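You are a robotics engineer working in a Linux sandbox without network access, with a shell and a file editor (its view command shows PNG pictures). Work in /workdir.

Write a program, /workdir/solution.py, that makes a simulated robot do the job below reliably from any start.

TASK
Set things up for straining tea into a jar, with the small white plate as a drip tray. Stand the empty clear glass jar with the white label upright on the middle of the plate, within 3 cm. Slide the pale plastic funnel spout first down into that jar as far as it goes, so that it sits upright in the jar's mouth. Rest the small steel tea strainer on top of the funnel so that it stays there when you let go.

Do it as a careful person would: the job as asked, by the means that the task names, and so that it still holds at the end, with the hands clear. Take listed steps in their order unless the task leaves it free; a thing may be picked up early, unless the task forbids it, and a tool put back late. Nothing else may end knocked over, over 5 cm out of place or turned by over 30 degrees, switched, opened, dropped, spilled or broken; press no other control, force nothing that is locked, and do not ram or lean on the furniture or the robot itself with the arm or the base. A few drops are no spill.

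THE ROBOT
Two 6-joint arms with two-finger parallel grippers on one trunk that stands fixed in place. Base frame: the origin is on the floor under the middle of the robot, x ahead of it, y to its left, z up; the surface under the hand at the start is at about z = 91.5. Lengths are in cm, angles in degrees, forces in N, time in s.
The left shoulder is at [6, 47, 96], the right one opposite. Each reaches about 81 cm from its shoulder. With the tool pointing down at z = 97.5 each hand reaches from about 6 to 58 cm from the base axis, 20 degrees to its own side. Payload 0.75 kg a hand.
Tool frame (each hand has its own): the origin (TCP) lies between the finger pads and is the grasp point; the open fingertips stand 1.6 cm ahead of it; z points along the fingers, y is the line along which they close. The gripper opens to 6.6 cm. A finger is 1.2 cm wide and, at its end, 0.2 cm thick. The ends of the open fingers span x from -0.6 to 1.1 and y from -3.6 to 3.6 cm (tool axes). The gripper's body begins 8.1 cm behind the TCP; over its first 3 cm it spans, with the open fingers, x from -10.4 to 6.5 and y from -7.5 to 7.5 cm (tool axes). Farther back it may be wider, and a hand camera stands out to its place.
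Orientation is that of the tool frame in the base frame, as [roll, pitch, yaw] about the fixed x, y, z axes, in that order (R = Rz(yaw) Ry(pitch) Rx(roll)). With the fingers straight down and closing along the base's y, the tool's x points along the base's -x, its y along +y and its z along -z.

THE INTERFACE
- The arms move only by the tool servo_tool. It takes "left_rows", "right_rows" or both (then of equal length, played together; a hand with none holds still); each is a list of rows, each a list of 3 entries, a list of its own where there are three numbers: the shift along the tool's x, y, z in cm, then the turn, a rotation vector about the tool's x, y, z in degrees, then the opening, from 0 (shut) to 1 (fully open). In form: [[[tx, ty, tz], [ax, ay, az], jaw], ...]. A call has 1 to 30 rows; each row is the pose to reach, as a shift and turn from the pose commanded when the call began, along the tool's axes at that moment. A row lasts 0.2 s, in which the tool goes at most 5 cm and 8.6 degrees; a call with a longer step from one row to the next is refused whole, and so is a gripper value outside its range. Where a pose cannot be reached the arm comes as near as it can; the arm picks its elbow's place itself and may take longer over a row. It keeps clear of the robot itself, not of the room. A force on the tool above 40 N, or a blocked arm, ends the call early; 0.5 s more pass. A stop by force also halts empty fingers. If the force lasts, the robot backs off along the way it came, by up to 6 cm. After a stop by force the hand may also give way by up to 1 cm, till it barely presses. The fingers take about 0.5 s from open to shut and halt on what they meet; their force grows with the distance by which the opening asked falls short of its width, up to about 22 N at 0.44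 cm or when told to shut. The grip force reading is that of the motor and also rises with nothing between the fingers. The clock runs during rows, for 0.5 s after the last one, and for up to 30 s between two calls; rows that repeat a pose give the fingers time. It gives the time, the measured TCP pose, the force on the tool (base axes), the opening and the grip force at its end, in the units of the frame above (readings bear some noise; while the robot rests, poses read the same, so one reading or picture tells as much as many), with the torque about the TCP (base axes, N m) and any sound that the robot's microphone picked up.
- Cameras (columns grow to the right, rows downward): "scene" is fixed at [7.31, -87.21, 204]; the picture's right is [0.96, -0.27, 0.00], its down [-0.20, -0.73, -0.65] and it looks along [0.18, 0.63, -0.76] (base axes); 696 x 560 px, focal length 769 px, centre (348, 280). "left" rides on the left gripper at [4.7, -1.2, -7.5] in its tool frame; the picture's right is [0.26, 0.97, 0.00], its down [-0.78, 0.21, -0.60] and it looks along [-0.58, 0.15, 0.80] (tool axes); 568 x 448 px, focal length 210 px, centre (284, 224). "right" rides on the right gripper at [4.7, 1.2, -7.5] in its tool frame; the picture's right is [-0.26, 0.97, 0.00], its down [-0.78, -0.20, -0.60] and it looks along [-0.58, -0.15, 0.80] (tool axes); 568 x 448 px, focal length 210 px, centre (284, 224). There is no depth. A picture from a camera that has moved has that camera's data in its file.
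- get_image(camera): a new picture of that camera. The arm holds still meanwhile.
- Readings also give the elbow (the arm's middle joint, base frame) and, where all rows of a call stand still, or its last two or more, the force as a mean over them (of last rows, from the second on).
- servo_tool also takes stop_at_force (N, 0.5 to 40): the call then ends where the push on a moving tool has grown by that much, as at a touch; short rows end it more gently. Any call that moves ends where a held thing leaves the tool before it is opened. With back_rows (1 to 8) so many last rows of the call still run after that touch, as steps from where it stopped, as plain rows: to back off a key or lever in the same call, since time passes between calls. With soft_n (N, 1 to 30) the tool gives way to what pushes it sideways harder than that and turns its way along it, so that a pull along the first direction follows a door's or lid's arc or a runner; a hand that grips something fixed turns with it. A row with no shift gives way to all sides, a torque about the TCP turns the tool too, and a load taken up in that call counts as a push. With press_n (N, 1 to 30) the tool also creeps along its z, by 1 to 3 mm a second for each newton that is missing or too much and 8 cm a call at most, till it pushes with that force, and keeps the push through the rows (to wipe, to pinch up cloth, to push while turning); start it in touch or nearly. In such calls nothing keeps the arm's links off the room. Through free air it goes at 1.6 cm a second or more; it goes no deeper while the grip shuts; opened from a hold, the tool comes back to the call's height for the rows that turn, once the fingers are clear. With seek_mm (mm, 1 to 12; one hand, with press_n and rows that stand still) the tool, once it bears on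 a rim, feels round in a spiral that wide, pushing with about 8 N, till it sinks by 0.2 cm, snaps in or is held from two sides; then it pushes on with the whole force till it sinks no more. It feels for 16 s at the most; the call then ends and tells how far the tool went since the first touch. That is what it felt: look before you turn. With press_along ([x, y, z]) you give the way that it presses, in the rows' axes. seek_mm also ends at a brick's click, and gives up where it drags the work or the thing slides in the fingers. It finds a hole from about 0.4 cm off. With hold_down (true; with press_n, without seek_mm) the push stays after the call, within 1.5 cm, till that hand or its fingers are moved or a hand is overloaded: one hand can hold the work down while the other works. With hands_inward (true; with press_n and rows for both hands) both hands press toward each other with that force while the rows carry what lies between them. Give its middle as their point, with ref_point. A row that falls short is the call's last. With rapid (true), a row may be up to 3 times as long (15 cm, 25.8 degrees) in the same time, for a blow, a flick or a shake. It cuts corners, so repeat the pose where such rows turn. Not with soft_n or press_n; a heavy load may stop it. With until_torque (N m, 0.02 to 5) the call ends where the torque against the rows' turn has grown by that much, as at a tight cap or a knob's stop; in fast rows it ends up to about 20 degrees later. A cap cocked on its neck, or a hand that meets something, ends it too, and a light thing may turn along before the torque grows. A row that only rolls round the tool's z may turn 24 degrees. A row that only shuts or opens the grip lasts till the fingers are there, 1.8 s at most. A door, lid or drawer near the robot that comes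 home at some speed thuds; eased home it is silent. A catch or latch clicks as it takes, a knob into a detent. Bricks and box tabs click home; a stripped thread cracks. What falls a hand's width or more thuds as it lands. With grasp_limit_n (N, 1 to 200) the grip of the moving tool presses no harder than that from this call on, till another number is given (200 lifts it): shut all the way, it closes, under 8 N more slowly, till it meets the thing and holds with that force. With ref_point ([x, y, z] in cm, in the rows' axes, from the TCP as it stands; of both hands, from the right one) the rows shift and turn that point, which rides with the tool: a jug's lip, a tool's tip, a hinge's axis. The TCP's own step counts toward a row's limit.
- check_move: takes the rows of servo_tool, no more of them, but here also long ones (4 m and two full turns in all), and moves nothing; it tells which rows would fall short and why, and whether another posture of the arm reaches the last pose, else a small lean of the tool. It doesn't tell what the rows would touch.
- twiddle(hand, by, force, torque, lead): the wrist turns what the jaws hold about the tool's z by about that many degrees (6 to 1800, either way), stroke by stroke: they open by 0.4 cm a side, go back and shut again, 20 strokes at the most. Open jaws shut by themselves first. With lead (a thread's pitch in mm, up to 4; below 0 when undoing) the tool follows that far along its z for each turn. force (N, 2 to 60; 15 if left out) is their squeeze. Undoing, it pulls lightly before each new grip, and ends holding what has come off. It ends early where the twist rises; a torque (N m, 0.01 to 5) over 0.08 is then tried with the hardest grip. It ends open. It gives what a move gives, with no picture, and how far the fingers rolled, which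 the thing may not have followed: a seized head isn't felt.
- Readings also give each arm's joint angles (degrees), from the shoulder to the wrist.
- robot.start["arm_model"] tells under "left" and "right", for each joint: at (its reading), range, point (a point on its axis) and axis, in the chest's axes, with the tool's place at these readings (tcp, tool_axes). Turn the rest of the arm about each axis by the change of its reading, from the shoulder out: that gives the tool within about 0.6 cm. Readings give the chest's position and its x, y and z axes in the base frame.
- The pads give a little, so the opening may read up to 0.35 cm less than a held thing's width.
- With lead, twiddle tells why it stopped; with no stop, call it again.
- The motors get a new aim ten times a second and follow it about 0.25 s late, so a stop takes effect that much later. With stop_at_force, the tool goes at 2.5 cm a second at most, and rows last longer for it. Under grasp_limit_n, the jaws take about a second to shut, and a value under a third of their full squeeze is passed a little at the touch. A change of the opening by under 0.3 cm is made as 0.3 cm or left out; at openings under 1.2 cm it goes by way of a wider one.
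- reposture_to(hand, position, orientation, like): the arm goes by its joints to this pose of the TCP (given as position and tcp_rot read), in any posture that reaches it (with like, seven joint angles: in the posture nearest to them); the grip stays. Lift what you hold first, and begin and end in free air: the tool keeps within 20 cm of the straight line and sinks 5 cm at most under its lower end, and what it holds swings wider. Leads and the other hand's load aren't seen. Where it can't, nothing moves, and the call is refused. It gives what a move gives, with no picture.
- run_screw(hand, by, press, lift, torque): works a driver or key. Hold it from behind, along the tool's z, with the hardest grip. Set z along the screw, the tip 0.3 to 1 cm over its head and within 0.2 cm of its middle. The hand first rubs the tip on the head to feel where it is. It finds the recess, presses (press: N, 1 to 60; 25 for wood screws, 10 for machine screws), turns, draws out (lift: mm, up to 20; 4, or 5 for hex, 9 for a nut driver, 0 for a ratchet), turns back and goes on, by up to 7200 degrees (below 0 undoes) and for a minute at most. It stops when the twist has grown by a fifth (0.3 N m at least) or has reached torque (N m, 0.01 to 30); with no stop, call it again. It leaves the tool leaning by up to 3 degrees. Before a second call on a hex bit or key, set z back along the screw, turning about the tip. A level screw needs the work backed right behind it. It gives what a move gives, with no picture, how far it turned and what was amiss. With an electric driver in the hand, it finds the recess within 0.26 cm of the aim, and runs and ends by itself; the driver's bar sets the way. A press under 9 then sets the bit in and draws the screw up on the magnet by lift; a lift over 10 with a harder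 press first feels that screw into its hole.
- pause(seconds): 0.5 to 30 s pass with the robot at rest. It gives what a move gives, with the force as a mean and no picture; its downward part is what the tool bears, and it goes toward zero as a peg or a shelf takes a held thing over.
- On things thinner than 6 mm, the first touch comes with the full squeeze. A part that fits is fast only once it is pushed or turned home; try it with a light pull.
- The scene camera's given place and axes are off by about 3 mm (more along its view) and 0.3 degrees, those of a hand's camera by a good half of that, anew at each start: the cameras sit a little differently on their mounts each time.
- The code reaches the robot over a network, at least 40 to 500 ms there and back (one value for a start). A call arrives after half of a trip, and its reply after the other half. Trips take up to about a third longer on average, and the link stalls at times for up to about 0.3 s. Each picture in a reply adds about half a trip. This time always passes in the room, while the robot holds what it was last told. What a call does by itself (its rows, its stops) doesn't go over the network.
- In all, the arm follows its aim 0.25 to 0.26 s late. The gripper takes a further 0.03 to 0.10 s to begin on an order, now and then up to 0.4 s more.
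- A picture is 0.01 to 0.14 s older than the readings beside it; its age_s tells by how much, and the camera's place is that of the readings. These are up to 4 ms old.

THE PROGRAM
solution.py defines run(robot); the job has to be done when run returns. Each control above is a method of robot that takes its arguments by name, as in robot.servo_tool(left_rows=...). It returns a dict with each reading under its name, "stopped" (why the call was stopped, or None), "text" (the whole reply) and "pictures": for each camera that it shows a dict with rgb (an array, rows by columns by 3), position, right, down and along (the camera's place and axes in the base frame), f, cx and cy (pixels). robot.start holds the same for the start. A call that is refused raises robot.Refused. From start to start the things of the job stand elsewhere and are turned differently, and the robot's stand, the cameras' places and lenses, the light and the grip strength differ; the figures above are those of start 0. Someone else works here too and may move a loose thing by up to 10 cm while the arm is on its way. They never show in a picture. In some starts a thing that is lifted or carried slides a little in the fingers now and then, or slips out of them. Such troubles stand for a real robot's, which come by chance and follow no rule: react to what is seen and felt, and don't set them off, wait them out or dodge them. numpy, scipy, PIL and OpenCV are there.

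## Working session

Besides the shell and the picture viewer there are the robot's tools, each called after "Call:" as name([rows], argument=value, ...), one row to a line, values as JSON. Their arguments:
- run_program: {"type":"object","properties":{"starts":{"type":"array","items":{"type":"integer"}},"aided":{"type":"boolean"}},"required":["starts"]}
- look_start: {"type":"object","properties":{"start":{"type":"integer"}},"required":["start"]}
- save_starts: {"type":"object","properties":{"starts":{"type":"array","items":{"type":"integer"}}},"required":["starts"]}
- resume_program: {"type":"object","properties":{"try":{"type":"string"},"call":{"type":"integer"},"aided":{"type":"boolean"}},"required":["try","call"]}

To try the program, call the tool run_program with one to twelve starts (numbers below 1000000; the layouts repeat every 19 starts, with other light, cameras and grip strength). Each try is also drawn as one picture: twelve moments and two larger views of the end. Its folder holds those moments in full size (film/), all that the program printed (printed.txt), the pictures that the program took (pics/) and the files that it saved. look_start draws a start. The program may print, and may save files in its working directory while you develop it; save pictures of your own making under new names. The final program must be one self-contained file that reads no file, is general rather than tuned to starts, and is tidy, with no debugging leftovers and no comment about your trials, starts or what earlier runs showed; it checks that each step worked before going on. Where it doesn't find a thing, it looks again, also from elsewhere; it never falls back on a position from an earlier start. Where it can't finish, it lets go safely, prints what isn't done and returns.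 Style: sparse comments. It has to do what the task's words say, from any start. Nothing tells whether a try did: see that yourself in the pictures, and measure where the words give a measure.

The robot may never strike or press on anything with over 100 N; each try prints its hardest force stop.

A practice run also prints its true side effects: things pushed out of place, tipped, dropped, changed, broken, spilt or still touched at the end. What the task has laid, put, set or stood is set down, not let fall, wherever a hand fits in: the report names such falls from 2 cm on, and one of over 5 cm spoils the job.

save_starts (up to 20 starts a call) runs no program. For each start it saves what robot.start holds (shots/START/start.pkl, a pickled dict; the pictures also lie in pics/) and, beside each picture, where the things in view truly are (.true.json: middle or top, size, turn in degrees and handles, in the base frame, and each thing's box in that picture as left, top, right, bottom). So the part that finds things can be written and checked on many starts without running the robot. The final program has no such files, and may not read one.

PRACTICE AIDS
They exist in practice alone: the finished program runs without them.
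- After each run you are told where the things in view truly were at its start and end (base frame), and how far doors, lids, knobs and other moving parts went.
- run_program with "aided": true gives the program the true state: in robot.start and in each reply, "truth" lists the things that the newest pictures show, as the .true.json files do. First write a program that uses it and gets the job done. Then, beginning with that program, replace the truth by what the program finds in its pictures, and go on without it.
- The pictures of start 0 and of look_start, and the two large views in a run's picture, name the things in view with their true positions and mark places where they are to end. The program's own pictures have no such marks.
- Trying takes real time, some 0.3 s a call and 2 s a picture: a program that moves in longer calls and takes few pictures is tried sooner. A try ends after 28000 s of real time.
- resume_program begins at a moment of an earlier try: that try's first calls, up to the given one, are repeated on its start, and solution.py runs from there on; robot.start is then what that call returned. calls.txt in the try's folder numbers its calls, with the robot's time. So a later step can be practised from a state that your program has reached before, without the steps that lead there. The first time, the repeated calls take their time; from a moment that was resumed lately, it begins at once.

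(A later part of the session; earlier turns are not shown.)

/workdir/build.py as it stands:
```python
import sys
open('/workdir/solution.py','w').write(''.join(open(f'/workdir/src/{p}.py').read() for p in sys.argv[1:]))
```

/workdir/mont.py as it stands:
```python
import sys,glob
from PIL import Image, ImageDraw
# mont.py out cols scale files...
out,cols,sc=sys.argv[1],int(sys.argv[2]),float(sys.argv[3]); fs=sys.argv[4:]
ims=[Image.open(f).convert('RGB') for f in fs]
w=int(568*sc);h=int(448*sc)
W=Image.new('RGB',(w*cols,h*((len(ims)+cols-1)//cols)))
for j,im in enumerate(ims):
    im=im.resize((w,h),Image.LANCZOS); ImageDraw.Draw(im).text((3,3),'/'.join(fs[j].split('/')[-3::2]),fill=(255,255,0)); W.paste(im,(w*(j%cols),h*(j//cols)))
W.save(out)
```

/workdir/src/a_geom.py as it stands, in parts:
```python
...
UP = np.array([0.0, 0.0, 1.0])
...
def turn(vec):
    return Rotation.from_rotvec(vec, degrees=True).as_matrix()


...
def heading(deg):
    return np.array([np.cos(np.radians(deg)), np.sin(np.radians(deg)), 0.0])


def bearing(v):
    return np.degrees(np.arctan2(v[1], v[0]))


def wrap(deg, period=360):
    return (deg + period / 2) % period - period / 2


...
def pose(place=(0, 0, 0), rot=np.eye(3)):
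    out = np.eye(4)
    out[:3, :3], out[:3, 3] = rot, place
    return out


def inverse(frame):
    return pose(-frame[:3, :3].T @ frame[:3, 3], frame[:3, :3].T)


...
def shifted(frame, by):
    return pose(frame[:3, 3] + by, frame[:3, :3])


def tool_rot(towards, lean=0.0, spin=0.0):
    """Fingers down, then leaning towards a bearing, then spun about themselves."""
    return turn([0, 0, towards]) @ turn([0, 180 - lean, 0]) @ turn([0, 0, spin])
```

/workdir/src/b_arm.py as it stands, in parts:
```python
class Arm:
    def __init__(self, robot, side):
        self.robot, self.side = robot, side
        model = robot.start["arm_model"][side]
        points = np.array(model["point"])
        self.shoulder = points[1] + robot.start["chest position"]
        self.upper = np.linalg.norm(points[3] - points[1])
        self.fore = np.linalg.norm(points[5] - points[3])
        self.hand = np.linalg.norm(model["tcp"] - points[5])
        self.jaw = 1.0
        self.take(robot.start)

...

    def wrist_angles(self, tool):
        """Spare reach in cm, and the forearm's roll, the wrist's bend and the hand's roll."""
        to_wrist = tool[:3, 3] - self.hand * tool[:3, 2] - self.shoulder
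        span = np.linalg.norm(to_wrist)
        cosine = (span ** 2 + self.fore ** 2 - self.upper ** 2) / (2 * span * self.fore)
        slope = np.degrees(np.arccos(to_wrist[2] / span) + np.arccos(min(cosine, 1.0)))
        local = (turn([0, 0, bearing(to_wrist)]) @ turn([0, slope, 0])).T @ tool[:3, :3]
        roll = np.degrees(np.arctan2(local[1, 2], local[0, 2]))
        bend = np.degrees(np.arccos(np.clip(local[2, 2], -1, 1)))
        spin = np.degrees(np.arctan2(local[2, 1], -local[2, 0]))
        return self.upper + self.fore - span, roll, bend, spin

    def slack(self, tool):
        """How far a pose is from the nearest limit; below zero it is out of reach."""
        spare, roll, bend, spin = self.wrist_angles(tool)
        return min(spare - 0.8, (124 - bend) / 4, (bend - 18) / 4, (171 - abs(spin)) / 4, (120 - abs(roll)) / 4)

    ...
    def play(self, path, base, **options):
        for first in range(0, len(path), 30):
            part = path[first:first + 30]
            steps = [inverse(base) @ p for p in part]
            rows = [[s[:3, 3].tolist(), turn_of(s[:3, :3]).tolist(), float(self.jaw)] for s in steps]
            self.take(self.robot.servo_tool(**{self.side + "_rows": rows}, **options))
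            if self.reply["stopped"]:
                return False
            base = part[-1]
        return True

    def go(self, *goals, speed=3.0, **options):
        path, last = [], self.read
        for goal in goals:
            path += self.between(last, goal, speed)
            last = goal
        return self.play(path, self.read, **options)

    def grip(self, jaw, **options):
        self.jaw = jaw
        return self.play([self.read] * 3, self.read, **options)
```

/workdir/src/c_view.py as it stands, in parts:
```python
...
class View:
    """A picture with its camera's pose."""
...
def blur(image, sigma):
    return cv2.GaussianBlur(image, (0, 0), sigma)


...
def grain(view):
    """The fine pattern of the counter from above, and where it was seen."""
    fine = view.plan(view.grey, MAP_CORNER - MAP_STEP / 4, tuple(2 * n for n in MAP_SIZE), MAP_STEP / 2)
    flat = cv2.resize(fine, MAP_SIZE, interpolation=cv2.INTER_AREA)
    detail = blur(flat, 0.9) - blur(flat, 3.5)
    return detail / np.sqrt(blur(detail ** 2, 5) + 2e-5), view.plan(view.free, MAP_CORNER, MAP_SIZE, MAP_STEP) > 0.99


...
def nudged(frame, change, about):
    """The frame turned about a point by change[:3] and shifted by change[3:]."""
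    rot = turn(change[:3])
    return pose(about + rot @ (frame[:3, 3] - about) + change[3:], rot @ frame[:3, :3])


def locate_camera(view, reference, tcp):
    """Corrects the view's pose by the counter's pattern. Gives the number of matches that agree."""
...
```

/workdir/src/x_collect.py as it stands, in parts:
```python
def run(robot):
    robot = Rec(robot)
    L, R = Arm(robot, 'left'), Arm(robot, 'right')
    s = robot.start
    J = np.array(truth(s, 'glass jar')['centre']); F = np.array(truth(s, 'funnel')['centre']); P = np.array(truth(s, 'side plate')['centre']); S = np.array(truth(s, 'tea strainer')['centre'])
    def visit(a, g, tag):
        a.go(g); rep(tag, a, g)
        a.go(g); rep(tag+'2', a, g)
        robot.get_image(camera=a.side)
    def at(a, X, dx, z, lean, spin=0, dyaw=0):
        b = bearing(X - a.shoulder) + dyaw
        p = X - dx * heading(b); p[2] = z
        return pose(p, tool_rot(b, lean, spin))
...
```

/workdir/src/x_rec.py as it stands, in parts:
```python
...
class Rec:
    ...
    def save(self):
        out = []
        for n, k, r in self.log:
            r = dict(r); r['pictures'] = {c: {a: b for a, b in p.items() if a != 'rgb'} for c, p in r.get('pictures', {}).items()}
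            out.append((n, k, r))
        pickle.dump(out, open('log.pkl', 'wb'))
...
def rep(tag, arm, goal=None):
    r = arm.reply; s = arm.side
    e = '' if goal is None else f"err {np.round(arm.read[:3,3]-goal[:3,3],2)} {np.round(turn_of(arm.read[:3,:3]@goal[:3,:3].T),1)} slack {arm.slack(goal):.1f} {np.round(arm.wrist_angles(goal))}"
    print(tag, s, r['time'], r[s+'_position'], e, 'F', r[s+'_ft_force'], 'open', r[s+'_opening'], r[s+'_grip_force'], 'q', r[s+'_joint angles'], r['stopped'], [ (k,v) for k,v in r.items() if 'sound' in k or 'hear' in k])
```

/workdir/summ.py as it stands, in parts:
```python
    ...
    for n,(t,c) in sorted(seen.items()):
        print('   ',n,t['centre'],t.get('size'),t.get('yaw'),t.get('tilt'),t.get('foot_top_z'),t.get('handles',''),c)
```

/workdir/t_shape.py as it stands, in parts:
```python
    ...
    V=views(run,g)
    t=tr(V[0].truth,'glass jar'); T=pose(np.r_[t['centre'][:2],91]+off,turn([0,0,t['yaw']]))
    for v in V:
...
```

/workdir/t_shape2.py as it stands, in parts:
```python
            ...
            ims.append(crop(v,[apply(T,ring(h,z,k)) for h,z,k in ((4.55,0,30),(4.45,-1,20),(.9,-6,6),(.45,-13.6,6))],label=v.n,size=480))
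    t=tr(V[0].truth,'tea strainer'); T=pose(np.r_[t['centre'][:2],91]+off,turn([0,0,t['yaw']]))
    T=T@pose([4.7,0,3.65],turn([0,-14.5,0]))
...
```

View /workdir/pics/m.png

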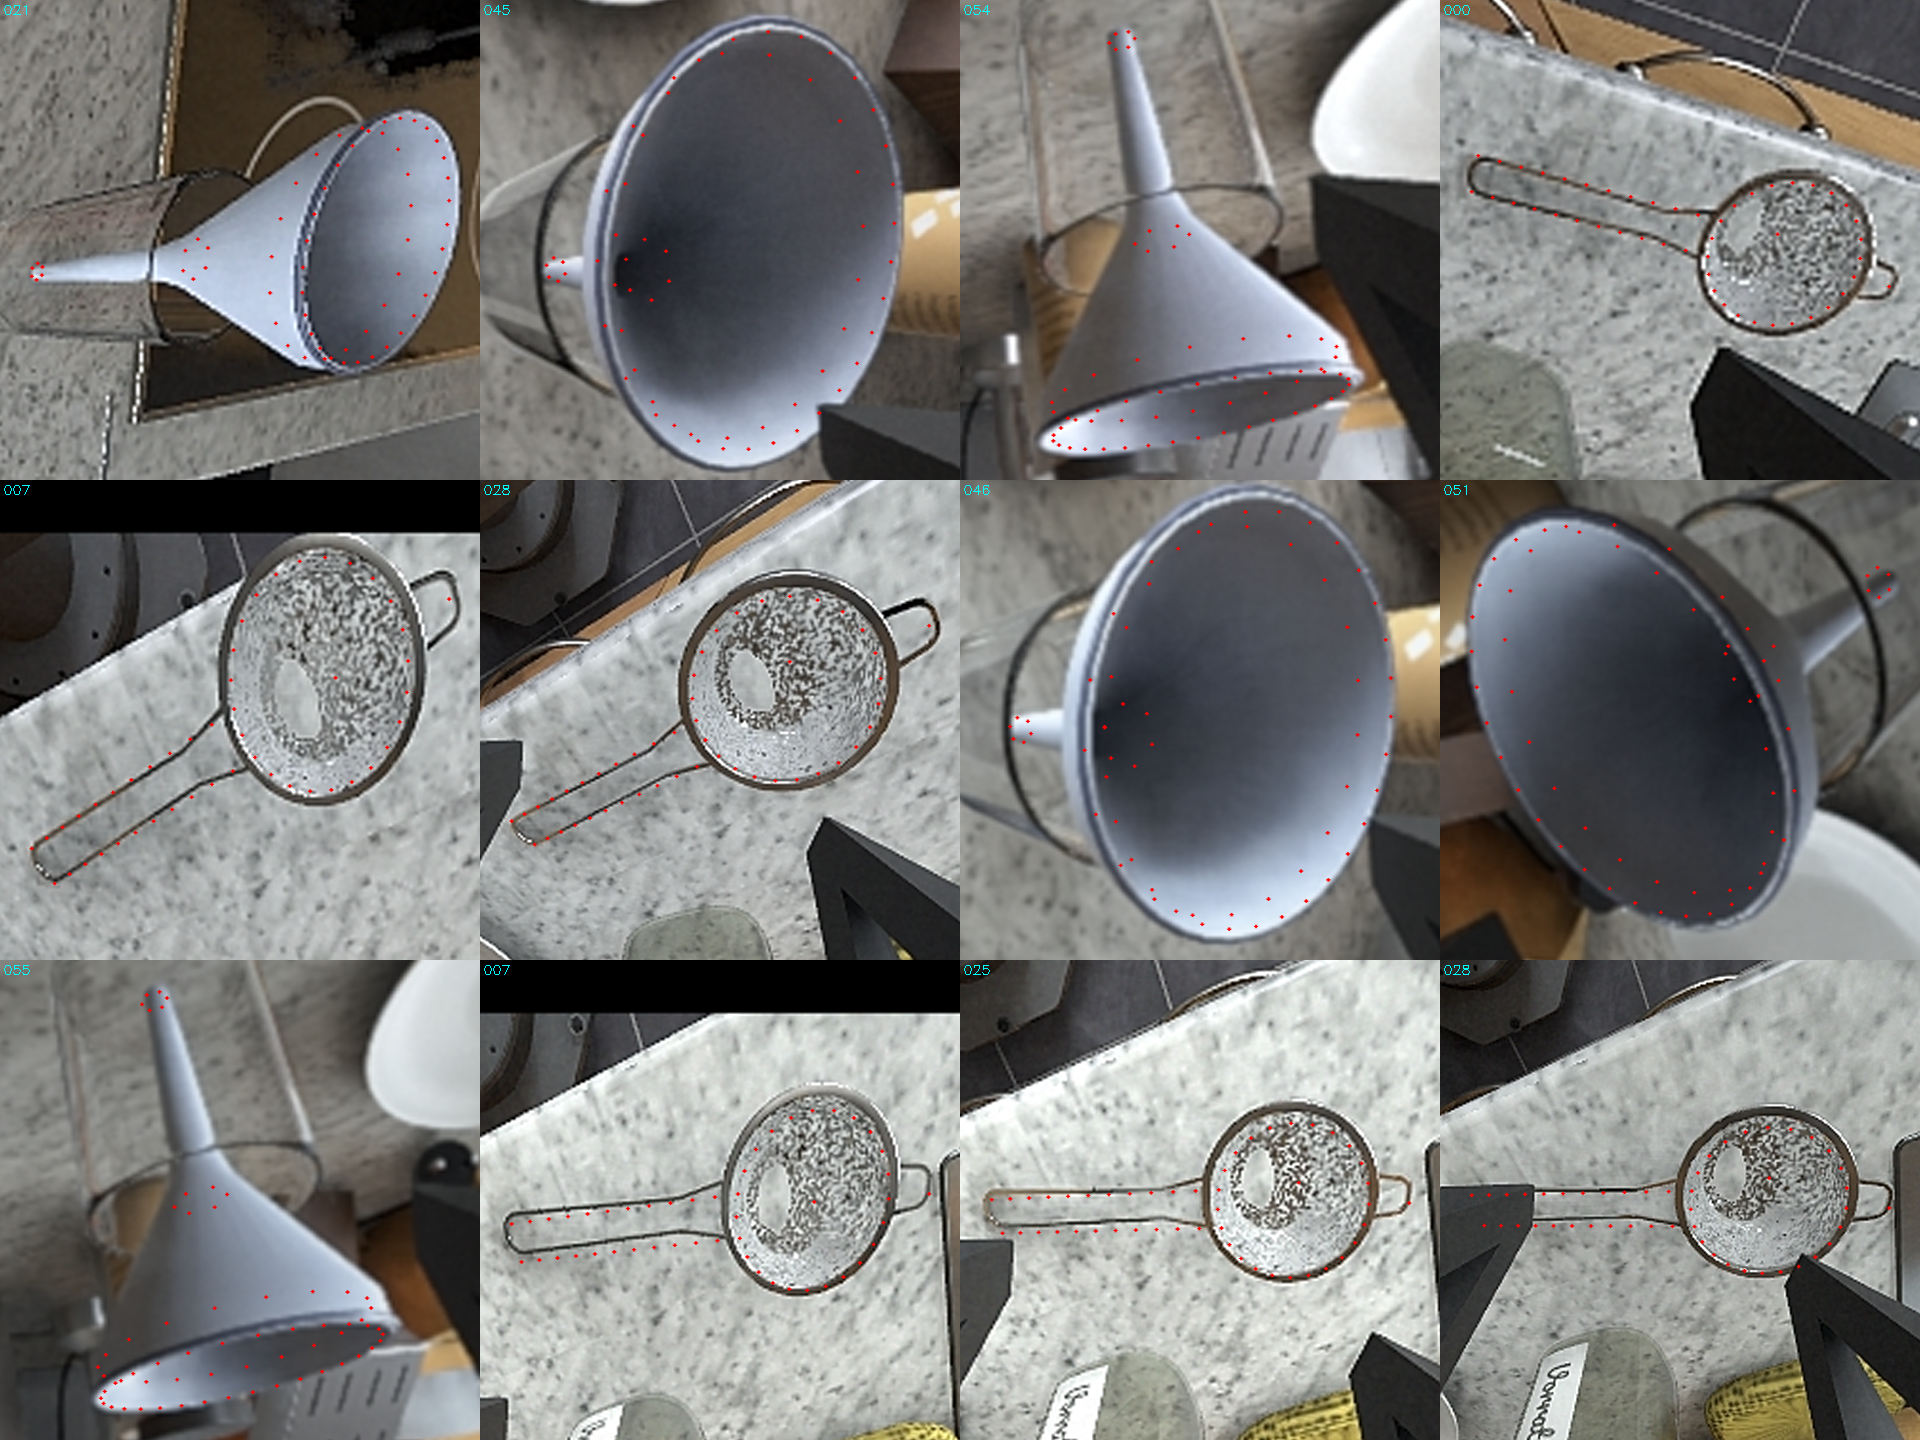

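```bash
cd /workdir; python3 - <<'E'
s=open('src/b_arm.py').read()
s=s.replace('''        self.jaw = 1.0
''','''        self.jaw, self.error = 1.0, np.zeros(6)
''')
s=s.replace('''    def wrist_angles(self, tool):
        """Spare reach in cm, and the forearm's roll, the wrist's bend and the hand's roll."""
''','''    @property
    def tool(self):
        return nudged(self.read, self.error, self.read[:3, 3])

    def as_read(self, tool):
        return nudged(tool, -self.error, tool[:3, 3])

    def wrist_angles(self, tool):
        """Spare reach in cm, and the forearm's roll, the wrist's bend and the hand's roll."""
        tool = self.as_read(tool)
''')
s=s.replace("steps = [inverse(base) @ p for p in part]","steps = [inverse(self.as_read(base)) @ self.as_read(p) for p in part]")
s=s.replace("path, last = [], self.read","path, last = [], self.tool").replace("return self.play(path, self.read, **options)","return self.play(path, self.tool, **options)").replace("self.play([self.read] * 3, self.read,","self.play([self.tool] * 3, self.tool,")
open('src/b_arm.py','w').write(s)
s=open('src/x_rec.py').read()
s=s.replace("arm.read[:3,3]-goal","arm.tool[:3,3]-goal").replace("arm.read[:3,:3]@goal","arm.tool[:3,:3]@goal").replace("    print(tag, s,","    say(tag, s,")
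s+='''
_LOG = []
def say(*a):
    _LOG.append(' '.join(str(x) for x in a)); open('log.txt', 'w').write('\\n'.join(_LOG) + '\\n')
np.set_printoptions(precision=2, suppress=True, linewidth=200)
'''
open('src/x_rec.py','w').write(s)
E
cat > src/x_aided.py <<'E'
def run(robot):
    robot = Rec(robot)
    try:
        job(robot)
    finally:
        robot.save()
def job(robot):
    L, R = Arm(robot, 'left'), Arm(robot, 'right')
    TR = {}
    def note(r):
        for t in r['truth']:
            if 'centre' in t and t['name'] in ('glass jar', 'funnel', 'side plate', 'tea strainer', 'tumbler'):
                if TR.get(t['name']) != t: say('    ', t['name'], t['centre'], t['yaw'], t['tilt'], t['foot_top_z'], t.get('handles', ''))
                TR[t['name']] = t
    def scene():
        r = robot.get_image(camera='scene'); note(r); return View(r['pictures']['scene'])
    def look(a):
        r = robot.get_image(camera=a.side); note(r); v = View(r['pictures'][a.side])
        v.free = cv2.erode((blur(v.grey, 2) > 3.9).astype(np.uint8), np.ones((3, 3))).astype(np.float32)
        k = locate_camera(v, ref, a.read[:3, 3])
        say('  reg', k, v.change)
        if k >= 15: a.error = v.change
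    def go(a, *g, tag='', fine=False, **o):
        a.go(*g, **o)
        if fine: a.go(g[-1], **o)
        rep(tag, a, g[-1])
    park = {a: pose([20, 50 * s, 108], tool_rot(0)) for a, s in ((L, 1), (R, -1))}
    note(robot.start)
    go(R, park[R]); go(L, park[L])
    ref, _ = grain(scene())
    # jar
    t = TR['glass jar']; J = pose(np.r_[t['centre'][:2], 91], turn([0, 0, t['yaw']]))
    P = np.r_[TR['side plate']['centre'][:2], 91.9]
    best = None
    for k in range(4):
        for sg in (1, -1):
            for lean in (30, 35, 40, 45, 50):
                G = pose(3.45 * heading(90 * k) + UP * 11.1, tool_rot(90 * k + 90 * sg, lean))
                s1 = min(L.slack(J @ G), L.slack(shifted(J @ G, UP * 5)))
                for yaw in range(-90, 91, 10):
                    E = pose(P, turn([0, 0, t['yaw'] + yaw]))
                    s2 = min(L.slack(E @ G), L.slack(shifted(E @ G, UP * 4)))
                    c = min(s1, s2, 2.5) - lean * 0.05 - abs(yaw) * 0.005 - 0.03 * (J @ G)[0, 3]
                    if best is None or c > best[0]: best = c, G, E, (k, sg, lean, yaw, s1, s2)
    _, G, E, info = best; say('jar plan', info)
    g = J @ G
    L.jaw = 1
    go(L, shifted(g, UP * 10 - 4 * g[:3, 2]), tag='over'); look(L)
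    L.jaw = 0.55
    go(L, shifted(g, UP * 3.5), tag='pre', fine=True); look(L)
    go(L, g, tag='at', speed=1, fine=True); look(L)
    L.grip(0); rep('shut', L); look(L)
    G = inverse(J) @ L.tool
    go(L, shifted(L.tool, UP * 4.5), tag='lift', speed=1); look(L); scene()
    go(L, shifted(E @ G, UP * 3), tag='carry', speed=2, fine=True); look(L); scene()
    go(L, shifted(E @ G, -UP * .3), tag='down', speed=.6); look(L)
    L.grip(.5); rep('open', L); look(L)
    go(L, shifted(L.tool, UP * 5), tag='up', speed=1.5); look(L)
    L.jaw = 1
    go(L, shifted(L.tool, UP * 2 - 12 * heading(bearing(L.tool[:3, 2]))), tag='away'); look(L); scene()
    # funnel
    F = pose(np.r_[TR['funnel']['centre'][:2], 105.8]); Jp = np.r_[TR['glass jar']['centre'][:2], 91.9 + 14.3]
    best = None
    b = bearing(F[:3, 3] - R.shoulder)
    for az in range(-90, 91, 15):
        for side in (-90, 90):
            for lean in (-40, -30, -20, -10, 0, 10, 20, 30, 40):
                G = pose(-4.55 * heading(b + az) - UP * .45, tool_rot(b + az, 20, side) @ turn([0, lean, 0]))
                s1 = min(R.slack(F @ G), R.slack(shifted(F @ G, UP * 9.5)))
                for yaw in range(-60, 61, 10):
                    E = pose(Jp, turn([0, 0, yaw]))
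                    s2 = min(R.slack(E @ G), R.slack(shifted(E @ G, UP * 12)))
                    c = min(s1, s2, 1.5) - abs(lean) * 0.05 - abs(yaw) * 0.005 - 0.01 * abs(az) - .1 * (F @ G)[0, 0]*-1
                    if best is None or c > best[0]: best = c, G, E, (az, side, lean, yaw, s1, s2)
    _, G, E, info = best; say('funnel plan', info)
    g = F @ G
    R.jaw = 1
    go(R, shifted(park[R], UP * 5), shifted(g, UP * 3 - 7 * g[:3, 2]), tag='over'); look(R)
    R.jaw = .55
    go(R, shifted(g, -3.5 * g[:3, 2]), tag='pre', fine=True); look(R)
    go(R, g, tag='at', speed=1, fine=True); look(R)
    R.grip(0); rep('shut', R); look(R); scene()
    G = inverse(F) @ R.tool
    go(R, shifted(R.tool, UP * 4), tag='lift', speed=1); look(R)
    go(R, shifted(R.tool, UP * 7.5), tag='lift', speed=1.5); look(R); scene()
    go(R, shifted(E @ G, UP * 12), tag='carry', speed=2, fine=True); look(R); look(L); scene()
    go(R, shifted(E @ G, UP * 3), tag='in', speed=1.5, fine=True); look(R); look(L); scene()
    d = np.r_[np.array(TR['glass jar']['centre'][:2]) - TR['funnel']['centre'][:2], 99.4 - TR['funnel']['centre'][2]]
    go(R, shifted(R.tool, d), tag='seat', speed=.5); look(R)
    R.grip(.35); rep('open', R); look(R)
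    go(R, shifted(R.tool, -5 * R.tool[:3, 2]), tag='up', speed=1); look(R)
    R.jaw = 1
    go(R, shifted(R.tool, -12 * heading(bearing(Jp - R.shoulder))), tag='away'); look(R); scene()
    # strainer
    t = TR['tea strainer']; S = pose(np.r_[t['centre'][:2], 91], turn([0, 0, t['yaw']])) @ pose([4.7, 0, 3.8], turn([0, -15, 0]))
    Fp = np.r_[TR['funnel']['centre'][:2], TR['funnel']['foot_top_z'][1]]
    best = None
    for lean in (20, 30, 40, 50):
        G = pose([-7, 0, .5], tool_rot(0, lean - 15))
        s1 = min(L.slack(S @ G), L.slack(shifted(S @ G, UP * 16)))
        for yaw in range(-150, 30, 10):
            E = pose(Fp, turn([0, 0, yaw]))
            s2 = min(L.slack(E @ G), L.slack(shifted(E @ G, UP * 5)))
            c = min(s1, s2, 1.5) - lean * .05 - .003 * abs(wrap(yaw - t['yaw']))
            if best is None or c > best[0]: best = c, G, E, (lean, yaw, s1, s2)
    _, G, E, info = best; say('strainer plan', info)
    g = S @ G
    go(L, shifted(g, UP * 17), tag='over'); look(L)
    L.jaw = .6
    go(L, shifted(g, UP * 4), tag='pre', fine=True); look(L)
    go(L, g, tag='at', speed=1, fine=True); look(L)
    L.grip(0); rep('shut', L); look(L)
    G = inverse(S) @ L.tool
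    go(L, shifted(L.tool, UP * 4), tag='lift', speed=1); look(L)
    go(L, shifted(L.tool, UP * 13), tag='lift', speed=2); look(L); scene()
    go(L, shifted(E @ G, UP * 5), tag='carry', speed=2, fine=True); look(L); look(R); scene()
    t = TR['tea strainer']
    go(L, shifted(E @ G, UP * .3), tag='down', speed=.6, fine=True); look(L); look(R); scene()
    L.grip(.5); rep('open', L); look(L)
    go(L, shifted(L.tool, UP * 3 - 3 * L.tool[:3, 2]), tag='up', speed=1); look(L)
    go(L, shifted(L.tool, -12 * heading(bearing(Jp - L.shoulder))), tag='away'); look(L); look(R); scene()
E
python3 build.py a_geom b_arm c_view x_rec x_aided
```

```text
(no output)
```

Call:
run_program(starts=[2], aided=true)

```text
start 2: the program ran to its end; ended at 109 s after 97 calls; force stops 0; side effects: funnel tipped; tea strainer was dropped, not set down; funnel was dropped, not set down; picture: runs/004_start2/film.png
truly, at the start (base frame, cm): glass jar middle [43.1, 17.3, 96.7], turned 12.0 degrees; side plate middle [36.0, 0.0, 92.0], turned -90.0 degrees; funnel middle [41.0, -18.0, 99.0], turned -90.0 degrees; glass jar top [43.1, 17.3, 91.4], turned 12.0 degrees; tea strainer middle [29.7, 27.5, 93.4], turned -92.0 degrees; scouring sponge middle [48.0, 31.0, 92.4]; tomato middle [55.4, 27.4, 95.4], turned 110.0 degrees; apricot middle [54.3, 31.6, 94.9], turned -90.0 degrees; blender plug middle [51.2, 5.7, 92.7], turned -58.0 degrees; tomato middle [66.0, 20.2, 112.2], turned 9.0 degrees; tomato middle [65.7, 14.0, 112.0], turned 61.0 degrees; lime middle [59.6, 21.2, 96.0], turned -89.0 degrees; tumbler middle [41.0, -18.0, 95.6], turned -90.0 degrees; tomato middle [57.0, 35.8, 95.5], turned 160.0 degrees; tomato middle [68.5, 26.7, 112.1], turned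 -40.0 degrees; cooling rack middle [62.8, -64.7, 95.7], turned -90.0 degrees
truly, at the end (base frame, cm): glass jar middle [38.5, 17.7, 96.7], turned 8.0 degrees; side plate middle [36.0, 0.0, 92.0], turned -90.0 degrees; funnel middle [48.2, 1.0, 93.6], turned 19.0 degrees; glass jar top [38.5, 17.7, 91.4], turned 8.0 degrees; tea strainer middle [42.9, 10.9, 93.5], turned -19.0 degrees; scouring sponge middle [48.0, 31.0, 92.4]; blender plug middle [51.2, 5.7, 92.7], turned -58.0 degrees; tomato middle [55.4, 27.4, 95.4], turned 110.0 degrees; apricot middle [54.3, 31.6, 94.9], turned -90.0 degrees; lime middle [59.6, 21.2, 96.0], turned -89.0 degrees; tumbler middle [41.0, -18.0, 95.6], turned -90.0 degrees; tomato middle [57.0, 35.8, 95.5], turned 160.0 degrees; courgette middle [63.1, 13.2, 95.0], turned -90.0 degrees; salt lid middle [57.8, -11.2, 104.8], turned -142.0 degrees; ginger root middle [63.0, 29.1, 94.5], turned -105.0 degrees; salt canister middle [57.8, -11.2, 98.1], turned -142.0 degrees
truly, parts that move: cutlery drawer slides from 0 (shut) to 370 (open) mm: 0 at the start, 0 to 0 on the way, 0 at the end; utensil drawer slides from 0 (shut) to 370 (open) mm: 0 at the start, 0 to 0 on the way, 0 at the end
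```

```bash
cd /workdir; cut -c1-210 runs/004_start2/log.txt | head -50; python3 mont.py pics/m.png 5 0.7 $(ls runs/004_start2/pics/*.png | tail -n +4 | head -25)
```

```text
     glass jar [43.1, 17.3, 96.7] 12.0 0 [91.0, 102.4] 
     side plate [36.0, 0.0, 92.0] -90.0 0 [91.0, 93.0] 
     funnel [41.0, -18.0, 99.0] -90.0 0 [92.2, 105.8] 
     tea strainer [29.7, 27.5, 93.4] -92.0 0 [91.0, 95.7] [[29.8, 31.5, 92.4]]
     tumbler [41.0, -18.0, 95.6] -90.0 0 [91.0, 100.2] 
 right 1.6 [20.21, -50.03, 107.99] err [ 0.21 -0.03 -0.01] [0.2 0.5 0.1] slack 5.9 [ 26.   0. 100. -12.] F [8.2, 0.5, 6.5] open 6.59 0.1 q [-12.1, -40.2, 0.0, 120.2, 0.0, 100.5, -12.2] None []
 left 4.7 [20.1, 49.98, 107.96] err [ 0.1  -0.02 -0.04] [-0.7  0.1 -0.2] slack 5.9 [ 26.  -0. 100.  12.] F [8.4, 1.4, 8.6] open 6.59 0.0 q [-12.8, -40.6, 0.0, 120.5, 0.7, 100.4, -12.9] None []
jar plan (2, 1, 30, 0, np.float64(10.156860282898334), np.float64(6.4471396985255796))
over left 9.1 [39.22, 18.95, 115.32] err [-0.09  0.41 -0.24] [ 0.6 -0.   0.8] slack 8.0 [  9. -22.  83.  46.] F [-12.9, 7.1, -12.3] open 6.59 0.1 q [30.9, 1.8, 0.0, 74.9, 20.8, 82.5, -45.3] None []
  reg 82 [ 2.65 -1.46 -2.67  0.28 -0.7  -0.42]
pre left 12.1 [39.37, 17.13, 105.89] err [-0.07 -0.15 -0.13] [-0.2  0.1 -0.3] slack 11.4 [ 15. -26.  64.  51.] F [3.7, -1.7, 7.3] open 3.59 0.1 q [31.7, 1.9, 0.0, 93.8, 26.1, 63.5, -50.9] None []
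     glass jar [38.5, 17.7, 96.7] 8.0 0 [91.0, 102.4] 
  reg 43 [ 2.58 -1.05 -3.74  0.42 -0.82 -0.27]
at left 15.1 [39.3, 17.41, 102.6] err [-0.01  0.    0.23] [-0.3  0.1  0.3] slack 9.6 [ 17. -27.  57.  53.] F [1.0, 1.3, 10.2] open 3.55 0.1 q [31.8, 2.0, 0.0, 100.2, 27.1, 56.6, -52.6] None []
     glass jar [38.7, 17.8, 96.8] 8.0 2 [91.0, 102.7] 
  reg 41 [ 2.66 -1.28 -3.97  0.21 -0.95 -0.29]
shut left 17.2 [39.3, 17.38, 102.12]  F [3.4, -0.1, 5.5] open 0.0 23.7 q [32.0, 2.4, 0.0, 100.4, 26.7, 56.5, -52.7] None []
     glass jar [38.5, 17.7, 96.7] 8.0 0 [91.0, 102.4] 
  reg 29 [ 2.8  -1.46 -3.68  0.2  -1.04 -0.35]
lift left 19.4 [39.34, 17.41, 104.97] err [ 0.04  0.03 -1.65] [1.1 1.4 0.1] slack 11.5 [ 15. -25.  64.  48.] F [-1.7, 1.1, -9.1] open 0.0 23.1 q [32.0, 2.4, 0.0, 94.3, 24.6, 63.5, -48.7] None []
  reg 25 [ 2.64 -1.47 -3.56  0.25 -0.91 -0.3 ]
carry left 23.8 [32.06, -0.29, 106.55] err [-0.09 -0.24  0.58] [-0.7 -0.6  0. ] slack 8.3 [  9. -12.  60.  20.] F [1.2, -2.2, 6.1] open 0.0 23.7 q [57.4, 15.4, 0.0, 74.5, 11.8, 59.5, -19.8] None []
  reg 115 [ 2.49 -2.24 -2.9   0.51 -1.17 -0.16]
down left 26.6 [31.85, 0.19, 102.48] err [-0.04 -0.02 -0.05] [ 0.3  0.3 -0. ] slack 9.1 [ 11. -14.  54.  23.] F [2.4, -4.2, 7.5] open 0.0 23.6 q [56.8, 16.0, 0.0, 80.9, 14.1, 54.7, -22.8] None []
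  reg 59 [ 2.3  -2.01 -3.5   0.52 -1.14 -0.21]
open left 28.8 [31.87, 0.21, 102.4]  F [-3.6, 3.7, 1.4] open 3.31 0.1 q [56.7, 16.1, 0.0, 81.0, 14.3, 54.7, -23.0] None []
  reg 48 [ 2.61 -1.76 -3.75  0.54 -1.09 -0.05]
up left 30.8 [31.81, 0.22, 106.2] err [-0.06  0.01 -1.2 ] [ 0.8  0.6 -0.3] slack 7.6 [  8. -13.  64.  20.] F [-7.2, 10.9, -8.7] open 3.31 0.0 q [56.7, 16.1, 0.0, 73.4, 13.3, 63.0, -21.0] None []
  reg 64 [ 2.94 -2.2  -2.69  0.36 -1.31 -0.05]
away left 33.1 [29.88, 11.5, 108.18] err [ 0.42 -0.49 -0.02] [-0.2 -0.1 -0.1] slack 11.2 [ 16. -18.  63.  30.] F [8.5, -12.6, 4.6] open 6.59 0.1 q [48.9, -4.0, 0.0, 95.9, 17.5, 62.7, -30.2] None []
  reg 84 [ 2.16 -1.98 -3.35  0.49 -0.86 -0.37]
funnel plan (0, -90, -40, -30, np.float64(7.618393755743384), np.float64(-7.084899966496823))
over right 40.7 [38.62, -25.82, 113.37] err [-0.33 -0.28 -0.02] [-0.7 -0.6 -0.8] slack 6.9 [  11.   44.   97. -120.] F [-12.9, -3.4, -7.0] open 6.59 0.2 q [12.5, 2.9, 0.0, 82.8, 43.2, 95.8, -119.9] None []
  reg 27 [-0.35  0.   -2.56  1.27 -1.62  0.03]
pre right 43.5 [36.91, -21.42, 107.81] err [-0.04  0.18 -0.03] [-0.1  0.1  0.4] slack 9.5 [  15.   44.   86. -125.] F [0.5, 0.4, 5.5] open 3.59 0.1 q [19.3, 4.1, 0.0, 92.4, 44.4, 86.1, -124.9] None []
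  reg 10 [-0.09  0.01 -2.51  1.07 -1.61 -0.32]
at right 46.5 [36.28, -19.26, 105.19] err [ 0.06  0.02 -0.13] [-0.   0.1 -0.2] slack 11.0 [  16.   45.   80. -126.] F [2.2, -0.6, 6.5] open 3.59 0.0 q [22.7, 5.0, 0.0, 96.4, 45.0, 80.0, -125.6] None []
  reg 17 [-1.45  1.   -1.45  1.58 -1.4   0.02]
shut right 48.5 [36.25, -19.14, 105.08]  F [5.9, 0.6, 6.4] open 0.78 33.2 q [22.7, 5.0, 0.0, 96.7, 45.5, 79.6, -126.3] None []
     funnel [40.5, -17.5, 99.0] -76.0 8 [91.4, 106.6] 
  reg 17 [-1.3  -0.   -2.73  1.25 -1.69  0.18]
lift right 51.0 [36.36, -19.07, 107.97] err [ 0.11  0.07 -1.11] [-0.5  1.4 -0.4] slack 9.8 [  14.   45.   85. -121.] F [-3.5, -0.9, -7.4] open 0.67 33.0 q [22.7, 4.9, 0.0, 91.2, 44.9, 84.4, -121.0] None []
     funnel [40.0, -17.6, 101.4] -75.0 8 [93.8, 109.0] 
  reg 11 [-0.96 -0.19 -2.29  1.17 -1.44  0.11]
lift right 53.4 [36.29, -19.17, 115.63] err [-0.07 -0.1   0.16] [-0.  -0.3  0.1] slack 7.3 [  10.   45.   95. -111.] F [-5.4, -1.8, -8.2] open 0.67 32.9 q [22.7, 4.9, 0.0, 76.5, 44.6, 94.6, -110.9] None []
     funnel [40.0, -17.4, 109.3] -75.0 8 [101.7, 116.8] 
  reg 4 [-3.07 -4.14 -0.63  0.06 -0.29 -0.14]
     funnel [40.0, -17.4, 109.3] -75.0 7 [101.8, 116.9] 
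carry right 58.8 [33.5, 7.61, 117.77] err [  0.69 -11.08   0.29] [-0.  -0.5  8.8] slack -7.7 [ -7.  11.  79. -43.] F [-1.1, -1.9, 3.5] open 0.67 32.8 q [56.2, 41.5, 0.0, 12.9, 22.1, 85.9, -55.9] None []
     funnel [37.3, 8.6, 112.0] -95.0 5 [104.6, 119.3] 
```

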